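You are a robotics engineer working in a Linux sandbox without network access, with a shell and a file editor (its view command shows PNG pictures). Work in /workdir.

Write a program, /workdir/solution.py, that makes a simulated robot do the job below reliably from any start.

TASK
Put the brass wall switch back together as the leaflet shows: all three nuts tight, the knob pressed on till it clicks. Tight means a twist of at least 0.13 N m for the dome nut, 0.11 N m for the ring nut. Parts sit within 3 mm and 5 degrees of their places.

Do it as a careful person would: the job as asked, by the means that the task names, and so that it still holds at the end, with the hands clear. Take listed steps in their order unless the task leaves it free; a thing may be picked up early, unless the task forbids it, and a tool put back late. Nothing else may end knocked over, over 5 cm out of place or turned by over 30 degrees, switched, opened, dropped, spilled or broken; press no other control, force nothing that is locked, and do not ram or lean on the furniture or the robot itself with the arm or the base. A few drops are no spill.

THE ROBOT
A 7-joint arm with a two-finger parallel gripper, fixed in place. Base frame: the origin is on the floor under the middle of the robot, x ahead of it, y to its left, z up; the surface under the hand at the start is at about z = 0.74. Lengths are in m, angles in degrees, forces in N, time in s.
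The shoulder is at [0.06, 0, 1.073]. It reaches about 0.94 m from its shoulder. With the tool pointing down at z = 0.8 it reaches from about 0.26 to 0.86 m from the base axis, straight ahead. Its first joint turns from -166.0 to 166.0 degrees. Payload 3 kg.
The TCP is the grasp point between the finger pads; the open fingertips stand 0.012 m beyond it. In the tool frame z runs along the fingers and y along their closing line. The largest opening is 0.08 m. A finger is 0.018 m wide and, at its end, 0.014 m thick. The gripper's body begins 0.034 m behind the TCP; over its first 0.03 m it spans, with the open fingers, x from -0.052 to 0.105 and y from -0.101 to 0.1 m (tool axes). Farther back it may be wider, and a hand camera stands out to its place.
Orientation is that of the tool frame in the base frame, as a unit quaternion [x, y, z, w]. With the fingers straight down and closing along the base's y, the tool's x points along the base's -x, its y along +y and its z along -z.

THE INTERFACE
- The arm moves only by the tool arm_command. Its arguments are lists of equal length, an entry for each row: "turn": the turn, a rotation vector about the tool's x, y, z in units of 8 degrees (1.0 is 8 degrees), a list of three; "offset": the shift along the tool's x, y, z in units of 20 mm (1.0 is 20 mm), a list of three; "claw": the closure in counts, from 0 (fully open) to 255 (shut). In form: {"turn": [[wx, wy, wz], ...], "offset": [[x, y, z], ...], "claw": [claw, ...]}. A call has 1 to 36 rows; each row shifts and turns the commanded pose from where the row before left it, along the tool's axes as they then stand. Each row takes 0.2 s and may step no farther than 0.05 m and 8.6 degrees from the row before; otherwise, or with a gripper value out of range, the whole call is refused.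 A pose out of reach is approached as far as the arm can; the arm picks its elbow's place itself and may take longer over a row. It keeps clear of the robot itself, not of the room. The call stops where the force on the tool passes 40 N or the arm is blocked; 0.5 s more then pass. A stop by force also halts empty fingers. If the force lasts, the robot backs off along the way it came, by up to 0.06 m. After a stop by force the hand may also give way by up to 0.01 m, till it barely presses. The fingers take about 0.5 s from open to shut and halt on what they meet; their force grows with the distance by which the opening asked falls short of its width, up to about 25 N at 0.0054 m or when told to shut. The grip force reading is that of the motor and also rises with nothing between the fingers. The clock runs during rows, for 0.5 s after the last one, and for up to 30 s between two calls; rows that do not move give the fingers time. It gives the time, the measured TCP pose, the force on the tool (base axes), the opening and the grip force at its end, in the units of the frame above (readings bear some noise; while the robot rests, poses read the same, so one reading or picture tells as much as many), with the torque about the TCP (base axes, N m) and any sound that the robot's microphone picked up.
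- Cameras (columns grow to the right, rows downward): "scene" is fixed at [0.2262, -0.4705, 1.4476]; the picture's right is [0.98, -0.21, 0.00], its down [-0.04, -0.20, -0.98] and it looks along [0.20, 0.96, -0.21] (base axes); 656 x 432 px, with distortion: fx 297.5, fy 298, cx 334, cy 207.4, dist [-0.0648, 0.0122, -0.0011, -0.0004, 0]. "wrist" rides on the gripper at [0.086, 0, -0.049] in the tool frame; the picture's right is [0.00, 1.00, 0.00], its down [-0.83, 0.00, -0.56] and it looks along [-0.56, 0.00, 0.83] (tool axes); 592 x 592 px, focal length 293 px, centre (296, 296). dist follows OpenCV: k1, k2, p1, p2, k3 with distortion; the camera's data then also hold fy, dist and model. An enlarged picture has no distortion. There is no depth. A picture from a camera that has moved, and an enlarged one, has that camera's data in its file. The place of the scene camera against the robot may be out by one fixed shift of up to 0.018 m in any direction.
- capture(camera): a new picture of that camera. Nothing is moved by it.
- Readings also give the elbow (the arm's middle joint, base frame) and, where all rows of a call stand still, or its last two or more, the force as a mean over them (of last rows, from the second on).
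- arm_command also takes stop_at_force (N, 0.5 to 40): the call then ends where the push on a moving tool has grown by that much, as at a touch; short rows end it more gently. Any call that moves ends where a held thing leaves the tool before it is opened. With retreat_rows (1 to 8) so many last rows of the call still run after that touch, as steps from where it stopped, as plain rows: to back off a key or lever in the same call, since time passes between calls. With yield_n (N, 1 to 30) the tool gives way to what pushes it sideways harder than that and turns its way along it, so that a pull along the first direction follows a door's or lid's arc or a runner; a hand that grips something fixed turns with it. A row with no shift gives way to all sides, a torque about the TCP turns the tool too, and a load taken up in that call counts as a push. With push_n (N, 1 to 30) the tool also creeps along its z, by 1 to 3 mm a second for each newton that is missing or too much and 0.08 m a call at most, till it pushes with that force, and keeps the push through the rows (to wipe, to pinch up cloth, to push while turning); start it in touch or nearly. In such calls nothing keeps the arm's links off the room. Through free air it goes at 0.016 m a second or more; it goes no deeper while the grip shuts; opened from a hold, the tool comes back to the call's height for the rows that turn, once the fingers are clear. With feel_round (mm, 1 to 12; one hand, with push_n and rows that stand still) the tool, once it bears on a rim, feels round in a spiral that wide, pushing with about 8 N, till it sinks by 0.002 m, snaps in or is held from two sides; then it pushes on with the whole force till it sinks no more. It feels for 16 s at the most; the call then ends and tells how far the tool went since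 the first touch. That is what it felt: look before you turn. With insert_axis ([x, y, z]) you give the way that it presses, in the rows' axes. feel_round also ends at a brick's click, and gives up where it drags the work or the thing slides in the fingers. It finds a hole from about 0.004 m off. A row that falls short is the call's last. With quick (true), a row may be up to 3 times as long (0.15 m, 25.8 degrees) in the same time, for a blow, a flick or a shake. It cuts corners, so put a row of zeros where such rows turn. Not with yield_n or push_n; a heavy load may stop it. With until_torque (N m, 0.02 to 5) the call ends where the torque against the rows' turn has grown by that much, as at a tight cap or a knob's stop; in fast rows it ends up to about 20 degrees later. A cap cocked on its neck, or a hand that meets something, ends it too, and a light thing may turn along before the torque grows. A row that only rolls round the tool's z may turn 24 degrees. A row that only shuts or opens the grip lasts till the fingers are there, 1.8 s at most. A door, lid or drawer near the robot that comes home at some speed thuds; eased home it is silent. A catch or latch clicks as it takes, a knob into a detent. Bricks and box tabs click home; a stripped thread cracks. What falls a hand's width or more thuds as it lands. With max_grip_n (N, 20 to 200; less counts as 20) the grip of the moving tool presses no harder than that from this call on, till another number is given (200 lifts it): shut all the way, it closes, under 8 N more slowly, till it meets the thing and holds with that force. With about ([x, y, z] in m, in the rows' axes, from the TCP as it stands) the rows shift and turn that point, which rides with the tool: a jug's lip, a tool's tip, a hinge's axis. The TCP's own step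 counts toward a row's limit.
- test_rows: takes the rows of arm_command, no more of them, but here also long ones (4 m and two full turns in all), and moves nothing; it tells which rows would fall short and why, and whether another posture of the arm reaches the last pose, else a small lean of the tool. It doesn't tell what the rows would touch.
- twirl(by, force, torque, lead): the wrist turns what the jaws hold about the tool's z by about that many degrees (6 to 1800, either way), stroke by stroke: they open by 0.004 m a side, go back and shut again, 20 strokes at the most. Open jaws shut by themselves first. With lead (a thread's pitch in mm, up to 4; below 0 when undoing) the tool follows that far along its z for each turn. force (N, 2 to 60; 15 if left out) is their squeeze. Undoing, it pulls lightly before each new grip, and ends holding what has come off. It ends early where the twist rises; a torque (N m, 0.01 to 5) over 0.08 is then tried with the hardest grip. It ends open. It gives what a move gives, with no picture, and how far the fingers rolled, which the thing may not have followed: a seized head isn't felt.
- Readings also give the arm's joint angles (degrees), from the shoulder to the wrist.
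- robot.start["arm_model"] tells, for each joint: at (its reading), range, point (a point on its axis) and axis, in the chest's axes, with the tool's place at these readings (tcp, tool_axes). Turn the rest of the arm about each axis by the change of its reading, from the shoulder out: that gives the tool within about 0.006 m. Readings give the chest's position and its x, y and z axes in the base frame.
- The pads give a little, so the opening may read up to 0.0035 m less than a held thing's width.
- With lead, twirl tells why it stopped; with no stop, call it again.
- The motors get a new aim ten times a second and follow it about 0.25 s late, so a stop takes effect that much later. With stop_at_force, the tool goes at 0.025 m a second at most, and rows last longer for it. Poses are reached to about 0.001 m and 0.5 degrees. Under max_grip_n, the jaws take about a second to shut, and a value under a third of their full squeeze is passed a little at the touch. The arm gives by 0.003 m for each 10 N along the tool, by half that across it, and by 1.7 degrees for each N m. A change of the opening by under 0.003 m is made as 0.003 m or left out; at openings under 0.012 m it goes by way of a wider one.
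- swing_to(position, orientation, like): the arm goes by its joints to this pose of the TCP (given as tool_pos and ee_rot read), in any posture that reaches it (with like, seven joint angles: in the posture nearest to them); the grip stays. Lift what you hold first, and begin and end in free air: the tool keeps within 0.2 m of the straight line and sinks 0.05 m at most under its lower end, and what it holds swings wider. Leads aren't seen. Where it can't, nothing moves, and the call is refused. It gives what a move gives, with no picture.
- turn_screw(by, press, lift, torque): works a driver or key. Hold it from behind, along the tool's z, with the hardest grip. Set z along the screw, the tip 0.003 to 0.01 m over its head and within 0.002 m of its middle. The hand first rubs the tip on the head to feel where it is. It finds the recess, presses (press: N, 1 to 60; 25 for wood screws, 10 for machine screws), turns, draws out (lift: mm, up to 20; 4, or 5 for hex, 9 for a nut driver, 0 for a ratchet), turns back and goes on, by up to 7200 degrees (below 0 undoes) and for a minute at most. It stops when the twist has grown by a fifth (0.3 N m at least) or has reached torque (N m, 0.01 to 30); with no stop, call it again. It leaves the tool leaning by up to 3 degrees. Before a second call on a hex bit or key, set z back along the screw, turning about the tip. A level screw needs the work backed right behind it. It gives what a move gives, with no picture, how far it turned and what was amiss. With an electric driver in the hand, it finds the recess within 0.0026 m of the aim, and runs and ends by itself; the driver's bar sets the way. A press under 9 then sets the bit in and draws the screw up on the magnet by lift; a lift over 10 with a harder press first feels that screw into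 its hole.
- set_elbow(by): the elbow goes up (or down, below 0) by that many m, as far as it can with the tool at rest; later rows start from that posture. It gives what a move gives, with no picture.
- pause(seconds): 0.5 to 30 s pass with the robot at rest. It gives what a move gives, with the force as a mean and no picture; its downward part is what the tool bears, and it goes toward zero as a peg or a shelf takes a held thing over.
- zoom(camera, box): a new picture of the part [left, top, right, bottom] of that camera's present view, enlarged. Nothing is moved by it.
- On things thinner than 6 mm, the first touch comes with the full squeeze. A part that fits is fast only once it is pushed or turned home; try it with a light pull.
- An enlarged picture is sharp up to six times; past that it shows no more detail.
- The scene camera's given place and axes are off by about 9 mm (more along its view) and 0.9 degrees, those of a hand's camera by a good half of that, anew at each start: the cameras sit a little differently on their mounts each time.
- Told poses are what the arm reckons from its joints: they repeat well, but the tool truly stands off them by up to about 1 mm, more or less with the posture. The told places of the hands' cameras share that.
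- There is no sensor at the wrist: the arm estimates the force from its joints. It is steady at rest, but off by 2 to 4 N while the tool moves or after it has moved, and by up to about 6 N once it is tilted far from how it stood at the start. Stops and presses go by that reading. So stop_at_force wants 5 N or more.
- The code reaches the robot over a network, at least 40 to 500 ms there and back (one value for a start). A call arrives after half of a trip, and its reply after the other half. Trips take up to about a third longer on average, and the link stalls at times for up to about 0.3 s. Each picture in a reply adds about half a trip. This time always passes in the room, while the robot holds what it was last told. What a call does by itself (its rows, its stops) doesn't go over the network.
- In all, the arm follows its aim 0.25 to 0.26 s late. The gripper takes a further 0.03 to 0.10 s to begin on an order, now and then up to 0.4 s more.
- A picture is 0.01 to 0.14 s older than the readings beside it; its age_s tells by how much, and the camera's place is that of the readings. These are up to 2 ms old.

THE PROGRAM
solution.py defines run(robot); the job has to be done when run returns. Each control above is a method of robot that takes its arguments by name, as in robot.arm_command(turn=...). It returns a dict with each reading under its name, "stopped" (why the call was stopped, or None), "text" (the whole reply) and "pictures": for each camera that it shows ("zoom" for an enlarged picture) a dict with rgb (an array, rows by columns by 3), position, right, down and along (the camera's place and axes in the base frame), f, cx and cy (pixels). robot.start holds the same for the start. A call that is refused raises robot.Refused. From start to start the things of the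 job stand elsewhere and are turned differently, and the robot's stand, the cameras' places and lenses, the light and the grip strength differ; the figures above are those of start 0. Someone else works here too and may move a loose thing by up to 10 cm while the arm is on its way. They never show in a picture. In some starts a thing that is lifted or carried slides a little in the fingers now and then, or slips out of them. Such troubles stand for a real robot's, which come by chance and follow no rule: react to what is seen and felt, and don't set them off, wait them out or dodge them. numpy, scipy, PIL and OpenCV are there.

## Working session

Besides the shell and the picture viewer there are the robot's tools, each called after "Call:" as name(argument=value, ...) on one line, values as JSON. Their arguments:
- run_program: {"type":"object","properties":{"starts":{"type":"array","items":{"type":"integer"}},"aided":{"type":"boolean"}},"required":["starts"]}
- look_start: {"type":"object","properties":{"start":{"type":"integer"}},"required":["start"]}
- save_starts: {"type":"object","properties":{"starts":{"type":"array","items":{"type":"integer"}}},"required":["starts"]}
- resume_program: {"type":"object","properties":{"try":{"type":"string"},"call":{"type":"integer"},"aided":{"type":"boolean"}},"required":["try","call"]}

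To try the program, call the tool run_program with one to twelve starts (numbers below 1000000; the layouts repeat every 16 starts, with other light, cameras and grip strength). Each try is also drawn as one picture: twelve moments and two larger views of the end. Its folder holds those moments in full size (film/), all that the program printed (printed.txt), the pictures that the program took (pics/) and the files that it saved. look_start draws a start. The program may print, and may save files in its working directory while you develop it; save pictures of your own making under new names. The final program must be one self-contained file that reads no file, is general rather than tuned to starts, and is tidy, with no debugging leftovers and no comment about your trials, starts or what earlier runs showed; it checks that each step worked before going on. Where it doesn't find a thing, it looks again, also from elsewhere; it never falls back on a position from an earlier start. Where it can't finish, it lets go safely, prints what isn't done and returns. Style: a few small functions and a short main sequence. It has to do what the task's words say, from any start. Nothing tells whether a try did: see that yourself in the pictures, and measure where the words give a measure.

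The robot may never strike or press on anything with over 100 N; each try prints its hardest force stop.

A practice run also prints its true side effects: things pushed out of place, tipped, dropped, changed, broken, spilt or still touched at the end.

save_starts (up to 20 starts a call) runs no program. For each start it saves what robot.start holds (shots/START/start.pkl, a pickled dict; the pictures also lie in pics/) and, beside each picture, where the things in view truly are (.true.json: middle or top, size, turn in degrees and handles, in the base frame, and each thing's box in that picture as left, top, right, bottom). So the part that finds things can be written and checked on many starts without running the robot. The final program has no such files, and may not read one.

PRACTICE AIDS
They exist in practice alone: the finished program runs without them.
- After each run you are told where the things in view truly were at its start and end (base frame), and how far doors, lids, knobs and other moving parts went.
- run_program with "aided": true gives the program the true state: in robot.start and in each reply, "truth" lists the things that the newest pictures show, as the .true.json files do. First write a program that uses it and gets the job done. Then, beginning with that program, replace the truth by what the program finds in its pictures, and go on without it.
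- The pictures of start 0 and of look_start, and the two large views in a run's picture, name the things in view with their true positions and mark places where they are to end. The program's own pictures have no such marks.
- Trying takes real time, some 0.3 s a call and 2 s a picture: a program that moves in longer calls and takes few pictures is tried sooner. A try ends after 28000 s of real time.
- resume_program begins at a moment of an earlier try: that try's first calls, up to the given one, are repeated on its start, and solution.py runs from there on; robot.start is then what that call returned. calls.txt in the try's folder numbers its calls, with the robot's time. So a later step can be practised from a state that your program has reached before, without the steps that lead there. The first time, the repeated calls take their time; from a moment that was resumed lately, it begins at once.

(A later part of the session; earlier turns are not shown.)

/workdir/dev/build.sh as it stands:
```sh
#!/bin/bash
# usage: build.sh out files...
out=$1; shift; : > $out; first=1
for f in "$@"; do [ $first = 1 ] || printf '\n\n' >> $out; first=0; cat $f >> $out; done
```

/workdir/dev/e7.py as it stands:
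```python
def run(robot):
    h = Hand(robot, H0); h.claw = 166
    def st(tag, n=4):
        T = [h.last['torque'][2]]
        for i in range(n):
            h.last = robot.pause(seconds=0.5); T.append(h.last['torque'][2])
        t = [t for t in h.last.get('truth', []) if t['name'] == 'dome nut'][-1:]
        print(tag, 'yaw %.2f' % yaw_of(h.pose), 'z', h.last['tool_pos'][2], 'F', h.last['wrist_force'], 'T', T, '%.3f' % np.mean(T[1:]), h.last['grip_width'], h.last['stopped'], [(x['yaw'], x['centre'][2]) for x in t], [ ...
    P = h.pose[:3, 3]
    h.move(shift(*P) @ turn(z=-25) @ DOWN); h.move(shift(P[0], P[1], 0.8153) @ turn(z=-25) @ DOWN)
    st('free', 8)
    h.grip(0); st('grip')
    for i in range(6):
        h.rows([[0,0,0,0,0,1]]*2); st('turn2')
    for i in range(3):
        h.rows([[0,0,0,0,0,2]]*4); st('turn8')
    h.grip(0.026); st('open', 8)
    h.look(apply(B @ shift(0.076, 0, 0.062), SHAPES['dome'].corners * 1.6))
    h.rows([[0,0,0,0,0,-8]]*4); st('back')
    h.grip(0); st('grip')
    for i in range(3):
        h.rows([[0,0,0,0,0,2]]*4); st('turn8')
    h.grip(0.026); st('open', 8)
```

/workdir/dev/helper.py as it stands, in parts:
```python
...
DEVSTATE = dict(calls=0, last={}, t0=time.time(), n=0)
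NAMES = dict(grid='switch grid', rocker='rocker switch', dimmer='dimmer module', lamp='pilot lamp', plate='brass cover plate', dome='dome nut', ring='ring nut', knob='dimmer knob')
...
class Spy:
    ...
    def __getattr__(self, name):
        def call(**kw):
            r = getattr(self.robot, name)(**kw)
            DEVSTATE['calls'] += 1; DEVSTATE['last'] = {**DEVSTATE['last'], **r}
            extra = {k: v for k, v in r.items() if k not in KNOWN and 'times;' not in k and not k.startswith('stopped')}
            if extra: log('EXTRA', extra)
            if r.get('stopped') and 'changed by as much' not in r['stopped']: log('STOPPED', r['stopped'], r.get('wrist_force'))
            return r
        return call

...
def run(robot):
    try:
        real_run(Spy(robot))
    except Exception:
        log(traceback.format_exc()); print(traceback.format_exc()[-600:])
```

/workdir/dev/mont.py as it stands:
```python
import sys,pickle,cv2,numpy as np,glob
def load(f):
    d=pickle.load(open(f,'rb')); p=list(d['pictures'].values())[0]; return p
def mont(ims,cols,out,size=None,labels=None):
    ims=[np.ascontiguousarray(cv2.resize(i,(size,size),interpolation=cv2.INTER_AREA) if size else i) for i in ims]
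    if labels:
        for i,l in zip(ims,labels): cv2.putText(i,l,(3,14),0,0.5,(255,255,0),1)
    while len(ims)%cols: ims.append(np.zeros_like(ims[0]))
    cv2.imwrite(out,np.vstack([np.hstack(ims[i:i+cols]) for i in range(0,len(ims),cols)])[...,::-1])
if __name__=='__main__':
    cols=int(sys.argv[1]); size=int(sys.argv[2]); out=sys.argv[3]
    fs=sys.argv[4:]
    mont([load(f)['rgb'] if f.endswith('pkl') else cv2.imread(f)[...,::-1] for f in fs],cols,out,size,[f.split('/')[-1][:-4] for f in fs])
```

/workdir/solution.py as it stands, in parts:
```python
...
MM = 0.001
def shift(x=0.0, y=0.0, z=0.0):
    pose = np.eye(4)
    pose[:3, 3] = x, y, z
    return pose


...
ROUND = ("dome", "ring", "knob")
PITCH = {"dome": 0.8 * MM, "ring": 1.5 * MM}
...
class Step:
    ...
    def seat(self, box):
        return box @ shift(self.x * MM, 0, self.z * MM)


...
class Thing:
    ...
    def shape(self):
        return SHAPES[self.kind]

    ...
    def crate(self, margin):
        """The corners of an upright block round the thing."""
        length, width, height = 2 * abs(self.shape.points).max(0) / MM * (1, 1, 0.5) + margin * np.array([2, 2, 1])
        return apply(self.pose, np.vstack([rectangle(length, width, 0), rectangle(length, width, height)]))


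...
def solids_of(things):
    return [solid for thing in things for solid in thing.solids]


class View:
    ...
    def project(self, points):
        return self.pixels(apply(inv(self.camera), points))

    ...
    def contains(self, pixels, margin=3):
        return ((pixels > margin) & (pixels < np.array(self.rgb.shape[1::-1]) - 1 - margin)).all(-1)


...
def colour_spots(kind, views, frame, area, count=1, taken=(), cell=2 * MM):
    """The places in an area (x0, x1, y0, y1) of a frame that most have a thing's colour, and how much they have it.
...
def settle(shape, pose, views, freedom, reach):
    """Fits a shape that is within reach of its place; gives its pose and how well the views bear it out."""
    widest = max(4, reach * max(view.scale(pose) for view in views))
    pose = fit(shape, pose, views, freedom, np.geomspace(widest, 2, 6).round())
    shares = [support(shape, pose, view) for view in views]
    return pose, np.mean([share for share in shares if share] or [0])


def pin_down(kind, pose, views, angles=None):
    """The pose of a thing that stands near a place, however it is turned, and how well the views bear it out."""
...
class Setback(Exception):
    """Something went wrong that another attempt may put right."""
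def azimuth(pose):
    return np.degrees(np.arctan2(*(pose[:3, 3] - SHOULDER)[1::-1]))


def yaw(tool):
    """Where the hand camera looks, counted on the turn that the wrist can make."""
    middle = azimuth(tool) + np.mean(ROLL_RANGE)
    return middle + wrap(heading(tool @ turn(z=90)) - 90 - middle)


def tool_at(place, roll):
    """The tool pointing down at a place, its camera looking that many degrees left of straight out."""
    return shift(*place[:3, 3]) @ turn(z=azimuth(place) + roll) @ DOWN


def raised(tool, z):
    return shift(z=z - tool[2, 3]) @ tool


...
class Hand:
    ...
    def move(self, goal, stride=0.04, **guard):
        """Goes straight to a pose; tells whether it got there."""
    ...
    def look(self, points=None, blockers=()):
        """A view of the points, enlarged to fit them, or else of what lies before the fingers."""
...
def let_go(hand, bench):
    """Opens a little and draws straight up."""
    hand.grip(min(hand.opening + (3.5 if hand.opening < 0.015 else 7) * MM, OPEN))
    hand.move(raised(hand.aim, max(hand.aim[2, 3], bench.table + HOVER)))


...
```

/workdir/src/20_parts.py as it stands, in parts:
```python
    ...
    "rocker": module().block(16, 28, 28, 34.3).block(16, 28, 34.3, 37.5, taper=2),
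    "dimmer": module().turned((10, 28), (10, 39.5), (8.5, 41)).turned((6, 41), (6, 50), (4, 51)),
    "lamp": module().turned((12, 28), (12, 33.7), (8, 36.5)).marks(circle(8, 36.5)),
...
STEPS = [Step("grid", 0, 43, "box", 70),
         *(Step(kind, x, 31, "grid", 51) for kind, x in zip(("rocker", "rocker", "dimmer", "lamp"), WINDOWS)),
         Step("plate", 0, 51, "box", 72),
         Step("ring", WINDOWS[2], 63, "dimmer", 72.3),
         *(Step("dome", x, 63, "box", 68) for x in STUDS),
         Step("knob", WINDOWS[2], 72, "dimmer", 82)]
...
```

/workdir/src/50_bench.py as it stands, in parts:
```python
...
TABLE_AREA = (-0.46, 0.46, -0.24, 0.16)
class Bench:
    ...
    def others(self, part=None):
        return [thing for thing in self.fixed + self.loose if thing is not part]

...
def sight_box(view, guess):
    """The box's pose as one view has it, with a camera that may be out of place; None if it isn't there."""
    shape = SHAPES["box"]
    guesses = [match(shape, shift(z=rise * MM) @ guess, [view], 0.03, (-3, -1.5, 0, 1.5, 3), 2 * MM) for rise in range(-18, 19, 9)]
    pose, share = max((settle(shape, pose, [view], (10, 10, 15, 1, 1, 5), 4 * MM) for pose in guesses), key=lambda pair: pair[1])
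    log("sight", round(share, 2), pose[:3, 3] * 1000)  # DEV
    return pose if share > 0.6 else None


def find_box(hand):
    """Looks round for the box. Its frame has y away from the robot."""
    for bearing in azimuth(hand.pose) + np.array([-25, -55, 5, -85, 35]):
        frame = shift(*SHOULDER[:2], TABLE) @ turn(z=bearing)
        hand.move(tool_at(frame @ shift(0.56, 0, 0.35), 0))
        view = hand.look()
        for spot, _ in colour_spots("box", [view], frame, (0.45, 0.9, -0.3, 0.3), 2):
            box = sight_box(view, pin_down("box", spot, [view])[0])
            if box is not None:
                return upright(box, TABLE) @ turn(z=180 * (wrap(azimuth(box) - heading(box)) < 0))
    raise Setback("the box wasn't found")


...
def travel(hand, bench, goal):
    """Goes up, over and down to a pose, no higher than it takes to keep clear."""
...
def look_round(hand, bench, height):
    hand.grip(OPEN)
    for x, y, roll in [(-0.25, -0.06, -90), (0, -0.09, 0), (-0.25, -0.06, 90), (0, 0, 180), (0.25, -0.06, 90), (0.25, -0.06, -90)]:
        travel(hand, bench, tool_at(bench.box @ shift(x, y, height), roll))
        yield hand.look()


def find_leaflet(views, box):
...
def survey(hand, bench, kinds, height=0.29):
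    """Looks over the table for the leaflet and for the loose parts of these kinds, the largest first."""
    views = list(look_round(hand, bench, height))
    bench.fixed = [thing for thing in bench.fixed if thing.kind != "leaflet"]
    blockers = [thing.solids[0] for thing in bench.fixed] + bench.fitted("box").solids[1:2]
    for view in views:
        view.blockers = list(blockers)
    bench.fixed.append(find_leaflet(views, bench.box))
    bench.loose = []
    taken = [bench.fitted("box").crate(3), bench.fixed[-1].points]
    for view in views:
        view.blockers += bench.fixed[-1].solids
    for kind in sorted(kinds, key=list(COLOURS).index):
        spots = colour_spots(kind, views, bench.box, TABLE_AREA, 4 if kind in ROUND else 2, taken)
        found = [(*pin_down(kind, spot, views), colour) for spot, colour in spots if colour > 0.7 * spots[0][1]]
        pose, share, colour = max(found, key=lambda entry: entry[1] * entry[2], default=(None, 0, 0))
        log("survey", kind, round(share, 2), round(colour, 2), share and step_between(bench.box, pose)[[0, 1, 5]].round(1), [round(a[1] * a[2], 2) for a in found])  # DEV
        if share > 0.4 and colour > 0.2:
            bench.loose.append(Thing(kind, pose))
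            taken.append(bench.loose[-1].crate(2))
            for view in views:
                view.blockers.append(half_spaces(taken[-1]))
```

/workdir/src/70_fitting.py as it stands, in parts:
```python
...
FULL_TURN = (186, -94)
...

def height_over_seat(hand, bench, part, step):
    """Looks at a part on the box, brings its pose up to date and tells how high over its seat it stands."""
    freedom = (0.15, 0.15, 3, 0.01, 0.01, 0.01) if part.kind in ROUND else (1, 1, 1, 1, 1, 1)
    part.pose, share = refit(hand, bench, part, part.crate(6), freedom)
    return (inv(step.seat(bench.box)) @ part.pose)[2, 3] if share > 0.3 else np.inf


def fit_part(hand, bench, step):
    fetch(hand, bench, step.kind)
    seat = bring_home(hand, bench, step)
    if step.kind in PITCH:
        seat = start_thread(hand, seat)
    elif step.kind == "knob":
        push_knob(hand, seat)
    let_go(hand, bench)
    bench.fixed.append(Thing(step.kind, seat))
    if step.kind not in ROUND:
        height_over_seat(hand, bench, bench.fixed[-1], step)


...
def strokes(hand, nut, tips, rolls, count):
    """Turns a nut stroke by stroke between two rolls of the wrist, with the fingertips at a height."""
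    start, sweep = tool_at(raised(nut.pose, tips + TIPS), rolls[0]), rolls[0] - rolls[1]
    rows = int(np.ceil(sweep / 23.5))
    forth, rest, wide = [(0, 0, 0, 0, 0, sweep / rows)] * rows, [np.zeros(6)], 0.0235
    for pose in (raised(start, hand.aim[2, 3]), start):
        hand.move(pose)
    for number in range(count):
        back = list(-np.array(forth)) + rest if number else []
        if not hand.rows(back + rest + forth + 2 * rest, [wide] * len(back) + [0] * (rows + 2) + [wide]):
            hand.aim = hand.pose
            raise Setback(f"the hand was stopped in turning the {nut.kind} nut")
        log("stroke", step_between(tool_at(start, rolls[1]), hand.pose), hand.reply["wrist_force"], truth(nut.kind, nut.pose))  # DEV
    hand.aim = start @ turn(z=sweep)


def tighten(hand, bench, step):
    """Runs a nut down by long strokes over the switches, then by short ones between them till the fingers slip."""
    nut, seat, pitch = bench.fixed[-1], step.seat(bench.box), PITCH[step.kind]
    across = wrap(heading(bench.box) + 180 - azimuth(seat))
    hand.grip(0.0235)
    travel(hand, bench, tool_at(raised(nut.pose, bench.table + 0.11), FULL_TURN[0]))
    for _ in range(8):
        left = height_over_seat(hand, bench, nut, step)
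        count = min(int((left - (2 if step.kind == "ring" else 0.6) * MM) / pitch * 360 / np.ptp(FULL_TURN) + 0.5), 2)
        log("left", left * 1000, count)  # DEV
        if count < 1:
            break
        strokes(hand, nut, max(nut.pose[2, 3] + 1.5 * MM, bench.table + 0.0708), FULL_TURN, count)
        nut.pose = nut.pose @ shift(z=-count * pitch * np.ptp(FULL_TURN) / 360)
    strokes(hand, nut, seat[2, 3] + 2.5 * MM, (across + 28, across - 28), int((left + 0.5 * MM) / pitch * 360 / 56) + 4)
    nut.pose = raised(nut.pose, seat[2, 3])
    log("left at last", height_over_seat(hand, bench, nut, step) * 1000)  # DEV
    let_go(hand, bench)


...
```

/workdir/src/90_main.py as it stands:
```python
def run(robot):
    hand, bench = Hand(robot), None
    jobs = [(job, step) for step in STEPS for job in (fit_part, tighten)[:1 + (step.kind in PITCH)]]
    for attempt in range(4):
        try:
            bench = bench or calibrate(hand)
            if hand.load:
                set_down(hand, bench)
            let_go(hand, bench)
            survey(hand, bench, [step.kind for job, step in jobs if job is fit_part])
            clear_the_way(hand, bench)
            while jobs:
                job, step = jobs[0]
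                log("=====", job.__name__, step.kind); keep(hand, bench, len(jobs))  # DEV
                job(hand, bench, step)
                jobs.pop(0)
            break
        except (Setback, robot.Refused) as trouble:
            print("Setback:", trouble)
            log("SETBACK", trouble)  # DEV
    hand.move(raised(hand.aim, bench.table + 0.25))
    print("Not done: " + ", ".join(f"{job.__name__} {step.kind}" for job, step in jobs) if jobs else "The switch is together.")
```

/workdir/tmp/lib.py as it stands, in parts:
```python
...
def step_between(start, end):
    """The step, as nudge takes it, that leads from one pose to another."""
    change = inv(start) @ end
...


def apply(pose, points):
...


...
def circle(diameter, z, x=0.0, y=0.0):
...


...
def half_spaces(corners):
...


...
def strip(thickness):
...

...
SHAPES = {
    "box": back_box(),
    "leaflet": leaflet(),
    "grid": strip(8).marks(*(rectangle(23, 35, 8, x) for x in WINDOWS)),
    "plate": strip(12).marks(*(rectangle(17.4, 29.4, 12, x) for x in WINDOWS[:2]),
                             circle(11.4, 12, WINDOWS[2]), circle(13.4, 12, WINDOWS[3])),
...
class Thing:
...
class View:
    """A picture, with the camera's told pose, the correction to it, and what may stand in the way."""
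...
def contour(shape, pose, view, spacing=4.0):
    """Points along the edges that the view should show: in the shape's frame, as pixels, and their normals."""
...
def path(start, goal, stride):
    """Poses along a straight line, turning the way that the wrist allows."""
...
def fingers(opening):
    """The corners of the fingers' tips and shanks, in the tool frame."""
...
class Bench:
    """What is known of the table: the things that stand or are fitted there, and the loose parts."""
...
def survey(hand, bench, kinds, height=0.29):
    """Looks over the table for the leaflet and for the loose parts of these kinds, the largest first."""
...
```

View /workdir/tmp/a.png

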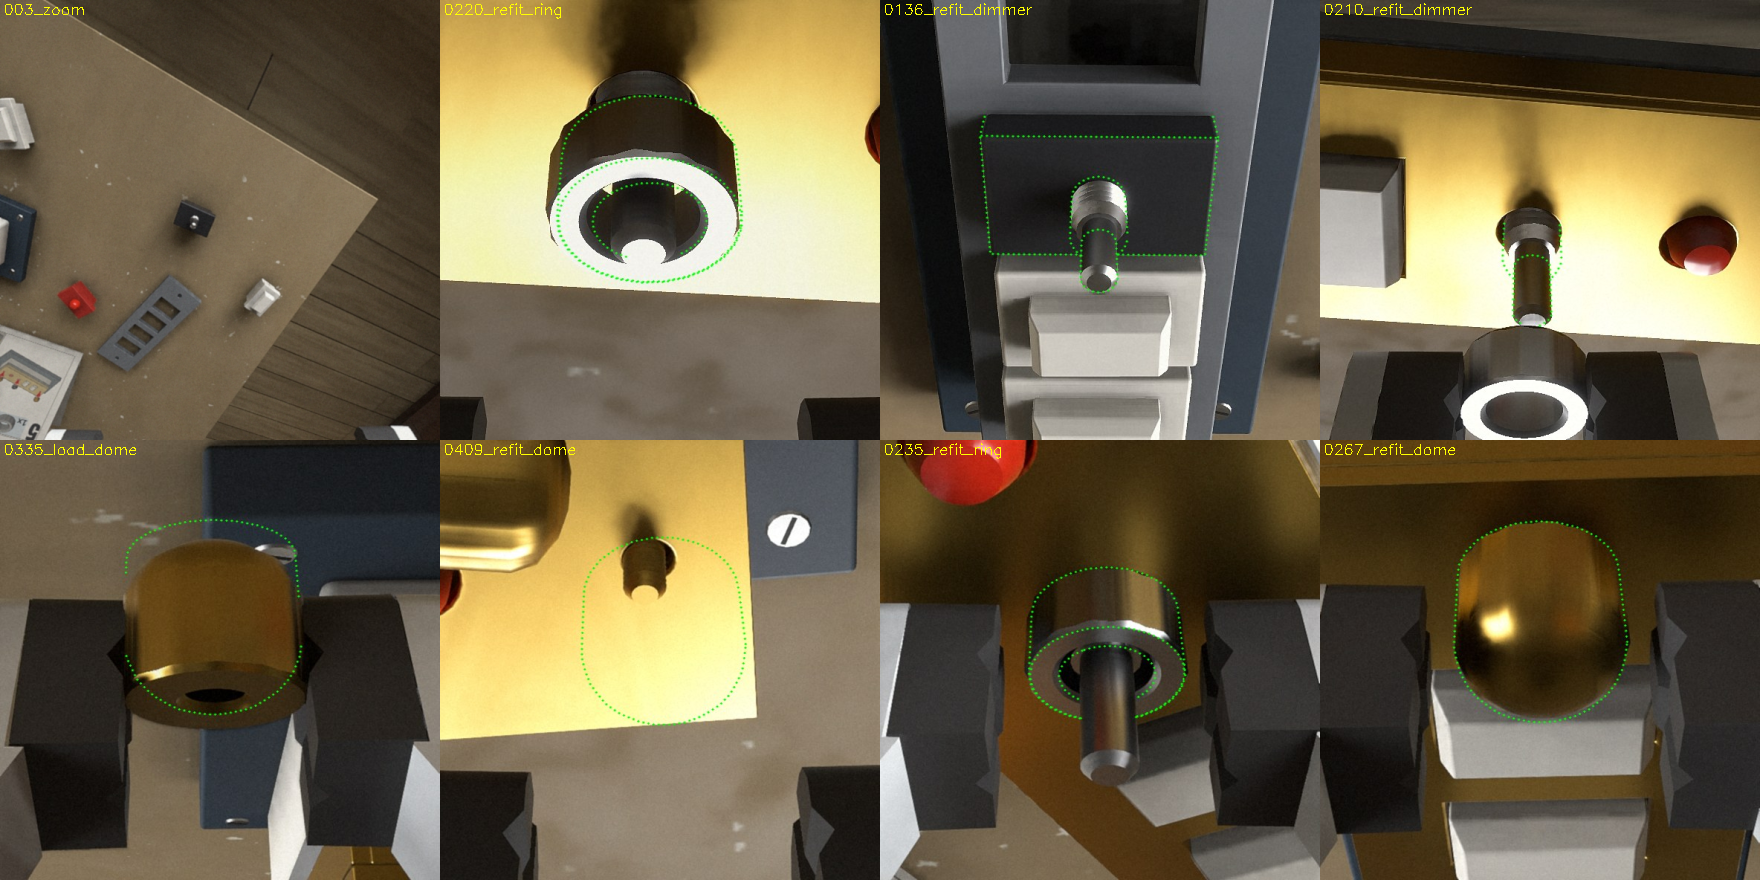

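```bash
cd /workdir && sed -i 's/turned((10, 28), (10, 39.5), (8.5, 41)).turned((6, 41), (6, 50), (4, 51))/turned((10, 28), (10, 37), (8.5, 38)).turned((6, 38), (6, 50), (4, 51))/' src/20_parts.py && cat runs/019_start4/pics/036_zoom.json; echo; head -50 runs/019_start4/calls.txt | tail -24 | tr '\n' ';'; python dev/mont.py 3 560 tmp/a.png runs/019_start4/pics/0{36,38,41,43,46,49}_zoom.png
```

```text
{"position": [0.2247, 0.5658, 1.0781], "right": [0.4162, 0.9093, 0.0015], "down": [0.7507, -0.3447, 0.5636], "along": [0.5129, -0.2335, -0.8261], "f": 438.5, "cx": 296.0, "cy": 443.6, "age_s": 0.044}
27 49.9 s arm_command;28 52.4 s arm_command;29 52.6 s zoom;30 55.3 s arm_command;31 55.5 s zoom;32 59.8 s arm_command;33 59.9 s zoom;34 62.7 s arm_command;35 62.8 s zoom;36 66.8 s arm_command;37 67.0 s zoom;38 72.5 s arm_command;39 72.7 s zoom;40 100.4 s arm_command;41 101.3 s arm_command;42 101.4 s zoom;43 104.0 s arm_command;44 105.0 s arm_command;45 108.7 s arm_command;46 111.9 s arm_command;47 113.5 s arm_command;48 115.0 s arm_command;49 116.4 s arm_command;50 121.9 s arm_command;
```

View /workdir/tmp/a.png

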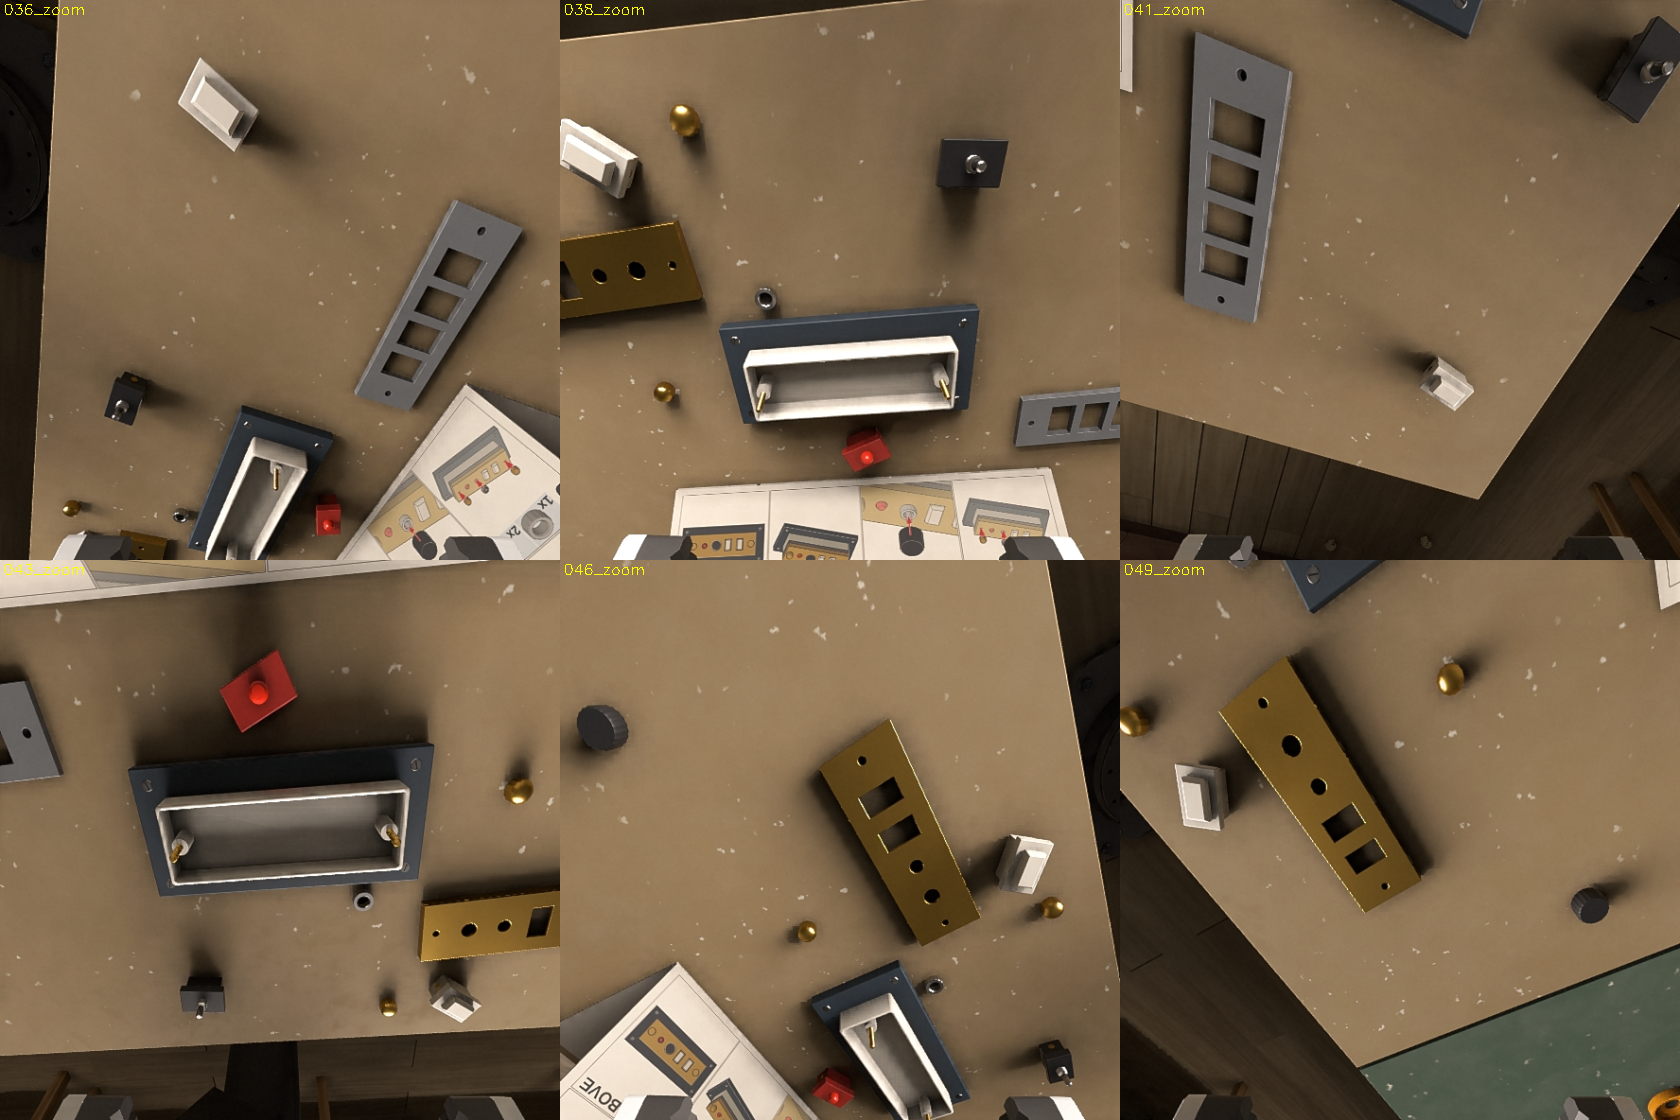

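```bash
cd /workdir && cat > dev/off.py <<'E'
import subprocess, glob, json, pickle, sys, os, time
subprocess.run('cd /workdir && dev/build.sh tmp/lib.py src/[0-9]*', shell=True)
exec(open('/workdir/tmp/lib.py').read())
np.set_printoptions(precision=1, suppress=True, linewidth=200, legacy='1.25')
VERBOSE = [True]
def log(*a):
    if VERBOSE[0]: print(*[round(float(x), 3) if isinstance(x, float) else x for x in a])
def draw(*a): pass
def truth(*a): return ''
def keep(*a): pass
def overlay(view, items):
    im = view.rgb.copy()
    for (kind, T), c in zip(items, [(0, 255, 0), (255, 0, 255), (0, 255, 255)] * 9):
        for u in contour(SHAPES[kind], T, view, 6)[1]: cv2.circle(im, tuple((u * 16).astype(int)), 14, c, -1, cv2.LINE_AA, 4)
    return im
class Run:
    def __init__(s, name):
        s.dir = '/workdir/runs/' + name
        zooms = [int(l.split()[0]) for l in open(s.dir + '/calls.txt') if l.strip().endswith('zoom')]
        s.files = dict(zip(zooms, sorted(glob.glob(s.dir + '/pics/*_zoom.png'), key=lambda f: int(os.path.basename(f).split('_')[0]))))
        s.states = {int(f[-8:-4]): pickle.load(open(f, 'rb')) for f in sorted(glob.glob(s.dir + '/state_*.pkl'))}
        s.recs = []
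        if os.path.exists(s.dir + '/views.pkl'):
            f = open(s.dir + '/views.pkl', 'rb')
            while f.peek(1): s.recs.append(pickle.load(f))
    def state(s, call):
        return s.states[max([c for c in s.states if c <= call] or [min(s.states)])]
    def picture(s, call):
        p = json.load(open(s.files[call][:-3] + 'json')); p['rgb'] = cv2.imread(s.files[call])[..., ::-1].copy(); return p
    def view(s, call, opening=0.08):
        rec = [r for r in s.recs if r['call'] == call]
        if rec: return View(s.picture(call), rec[0]['correction'], rec[0]['blockers'])
        st = s.state(call); v = View(s.picture(call), st['correction'])
        v.blockers = [half_spaces(apply(v.told @ inv(st['mount']), c)) for c in fingers(opening)]
        return v
    def bench(s, call):
        st = s.state(call); b = Bench(st['box']); b.fixed = [Thing(*t) for t in st['fixed']]; b.loose = [Thing(*t) for t in st['loose']]; return b
sys.path.insert(0, '/workdir/dev')
from mont import mont
E
cat > dev/t10.py <<'E'
exec(open('/workdir/dev/off.py').read())
r=Run('019_start4'); views=[r.view(c) for c in (29,31,33,35,37,39)]
b=r.bench(39); print([(t.kind,step_between(b.box,t.pose)[[0,1,5]]) for t in b.fixed])
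look_round=lambda *a: views
t=time.time(); survey(None,b,[s.kind for s in STEPS]); print(time.time()-t)
mont([overlay(v,[('leaflet',b.fixed[-1].pose)]) for v in views],3,'tmp/a.png',400)
E
python dev/t10.py
```

```text
[('box', array([-0.,  0., -0.])), ('leaflet', array([ -0.3, 143.3,  -0. ]))]
leaflet [ -0.3 143.3  -0. ] 0.73
survey grid 0.98 0.29 [-252.4   74.1    1.9] [0.28]
survey plate 0.86 0.29 [ 208.5  -99.3 -176.6] [0.25]
survey rocker 0.76 0.54 [-330.4 -133.   164. ] [0.41, 0.08]
survey rocker 0.28 0.42 [-180.4  118.8   95.4] [0.08, 0.12]
survey lamp 0.96 0.51 [-10.4  88.5 114.7] [0.49]
survey dimmer 0.87 0.46 [ -89.7 -154.4   84.5] [0.4, 0.14]
survey knob 0.94 0.7 [387.2  55.3   0. ] [0.65]
survey dome 0.91 0.55 [  97.6 -193.6   -0. ] [0.48, 0.49]
survey dome 0.84 0.56 [180.2  12.9  -0. ] [0.48]
survey ring 0.71 0.35 [ 65.9 -69.6   0. ] [0.16, 0.25]
23.42433476448059
```

```bash
cd /workdir && python - <<'E'
p='src/50_bench.py'; s=open(p).read()
s=s.replace('''    return pose if share > 0.6 else None
''','''    return pose if share > 0.6 and view.contains(view.project(apply(pose, shape.points))).mean() > 0.8 else None
''')
s=s.replace('''    for bearing in azimuth(hand.pose) + np.array([-25, -55, 5, -85, 35]):''','''    for bearing in azimuth(shift(*hand.robot.start["tool_pos"])) + np.array([-35, -60, -10, -85, 15, 40]):''')
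a=s.index('        spots = colour_spots(kind, views, bench.box, TABLE_AREA'); b=s.index('        if share > 0.4 and colour > 0.2:')
s=s[:a]+'''        pose, share, colour = None, 0, 0
        for spot, likeness in colour_spots(kind, views, bench.box, TABLE_AREA, 6, taken):
            if likeness > max(share * colour * 1.2, 0.2):
                pose, share, colour = max((pose, share, colour), (*pin_down(kind, spot, views), likeness), key=lambda entry: entry[1] * entry[2])
        log("survey", kind, round(share, 2), round(colour, 2), share and step_between(bench.box, pose)[[0, 1, 5]].round(1), share and truth(kind, pose))  # DEV
'''+s[b:]
s=s.replace("        yield hand.look()\n","        yield hand.look()\n        note_truth(bench)  # DEV\n")
open(p,'w').write(s)
p='src/70_fitting.py'; s=open(p).read()
a=s.index('def height_over_seat'); b=s.index('def fit_part')
s=s[:a]+'''def inspect(hand, bench, part, step):
    """Looks at a part on the box from two sides, brings its pose up to date and tells how high over its seat it stands."""
    views, roll = [], yaw(hand.aim) - azimuth(hand.aim)
    for _ in range(2):
        if views:
            hand.move(tool_at(hand.aim, roll + (90 if roll < 45 else -90)))
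        views.append(hand.look(part.crate(6), solids_of(bench.others(part))))
    pose, share = settle(part.shape, part.pose, views, (1, 1, 2) + ((0.01,) * 3 if part.kind in ROUND else (1,) * 3), 2 * MM)
    log("inspect", part.kind, round(share, 2), step_between(step.seat(bench.box), pose), truth(part.kind, pose)); draw(views[1], [(part.kind, pose)], "inspect")  # DEV
    if share < 0.35:
        raise Setback(f"the {part.kind} isn't seen in its place")
    part.pose = pose
    return pose[2, 3] - step.seat(bench.box)[2, 3]


'''+s[b:]
s=s.replace('''    if step.kind not in ROUND:
        height_over_seat(hand, bench, bench.fixed[-1], step)
''','''    if step.kind not in PITCH:
        inspect(hand, bench, bench.fixed[-1], step)
''')
s=s.replace('''    travel(hand, bench, tool_at(raised(nut.pose, bench.table + 0.11), FULL_TURN[0]))
    for _ in range(8):
        left = height_over_seat(hand, bench, nut, step)
        count = min(int((left - (2 if step.kind == "ring" else 0.6) * MM) / pitch * 360 / np.ptp(FULL_TURN) + 0.5), 2)
''','''    for _ in range(8):
        hand.move(raised(hand.aim, bench.table + 0.11))
        left = inspect(hand, bench, nut, step)
        count = min(int((left - (2 if step.kind == "ring" else 0.6) * MM) / pitch * 360 / np.ptp(FULL_TURN) + 0.5), 4)
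''')
s=s.replace('''    log("left at last", height_over_seat(hand, bench, nut, step) * 1000)  # DEV
    let_go(hand, bench)
''','''    let_go(hand, bench)
    log("left at last", inspect(hand, bench, nut, step) * 1000)  # DEV
''')
s=s.replace('''log("stroke", step_between(tool_at(start, rolls[1]), hand.pose), hand.reply["wrist_force"], truth(nut.kind, nut.pose))''','''log("stroke", truth(nut.kind, nut.pose))''')
open(p,'w').write(s)
p='src/90_main.py'; s=open(p).read()
s=s.replace("range(4)","range(6)")
open(p,'w').write(s)
p='dev/helper.py'; s=open(p).read()
s=s.replace('''def keep(''','''def note_truth(bench):
    seen = DEVSTATE.setdefault('odd', set())
    for t in DEVSTATE['last'].get('truth', []):
        if t['name'] in NAMES.values():
            p = apply(inv(bench.box), np.array(t['centre'])) * 1000
            key = (t['name'], tuple(t['centre']))
            if key not in seen and DEVSTATE.get('slips'): log('AFTER', t['name'], p, 'yaw', t['yaw'], 'tilt', t['tilt'], t['foot_top_z'])
            seen.add(key)
    DEVSTATE['box'] = bench.box


def keep(''')
s=s.replace('''            return r
''','''            if 'left the tool' in (r.get('stopped') or '') or 'thud' in str(r.get('heard')):
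                DEVSTATE['slips'] = 1
                log('SLIP at', apply(inv(DEVSTATE['box']), np.array(r['tool_pos'])) * 1000)
            return r
''')
open(p,'w').write(s)
E
dev/build.sh solution.py src/[0-9]* dev/helper.py && python -c "import solution" && python dev/t10.py | cut -c1-80 | grep -i "rocker\|^[0-9]"
```

```text
survey rocker 0.76 0.54 [-330.4 -133.   164. ] 
survey rocker 0.59 0.41 [ 158. -177.   54.] 
23.90317440032959
```

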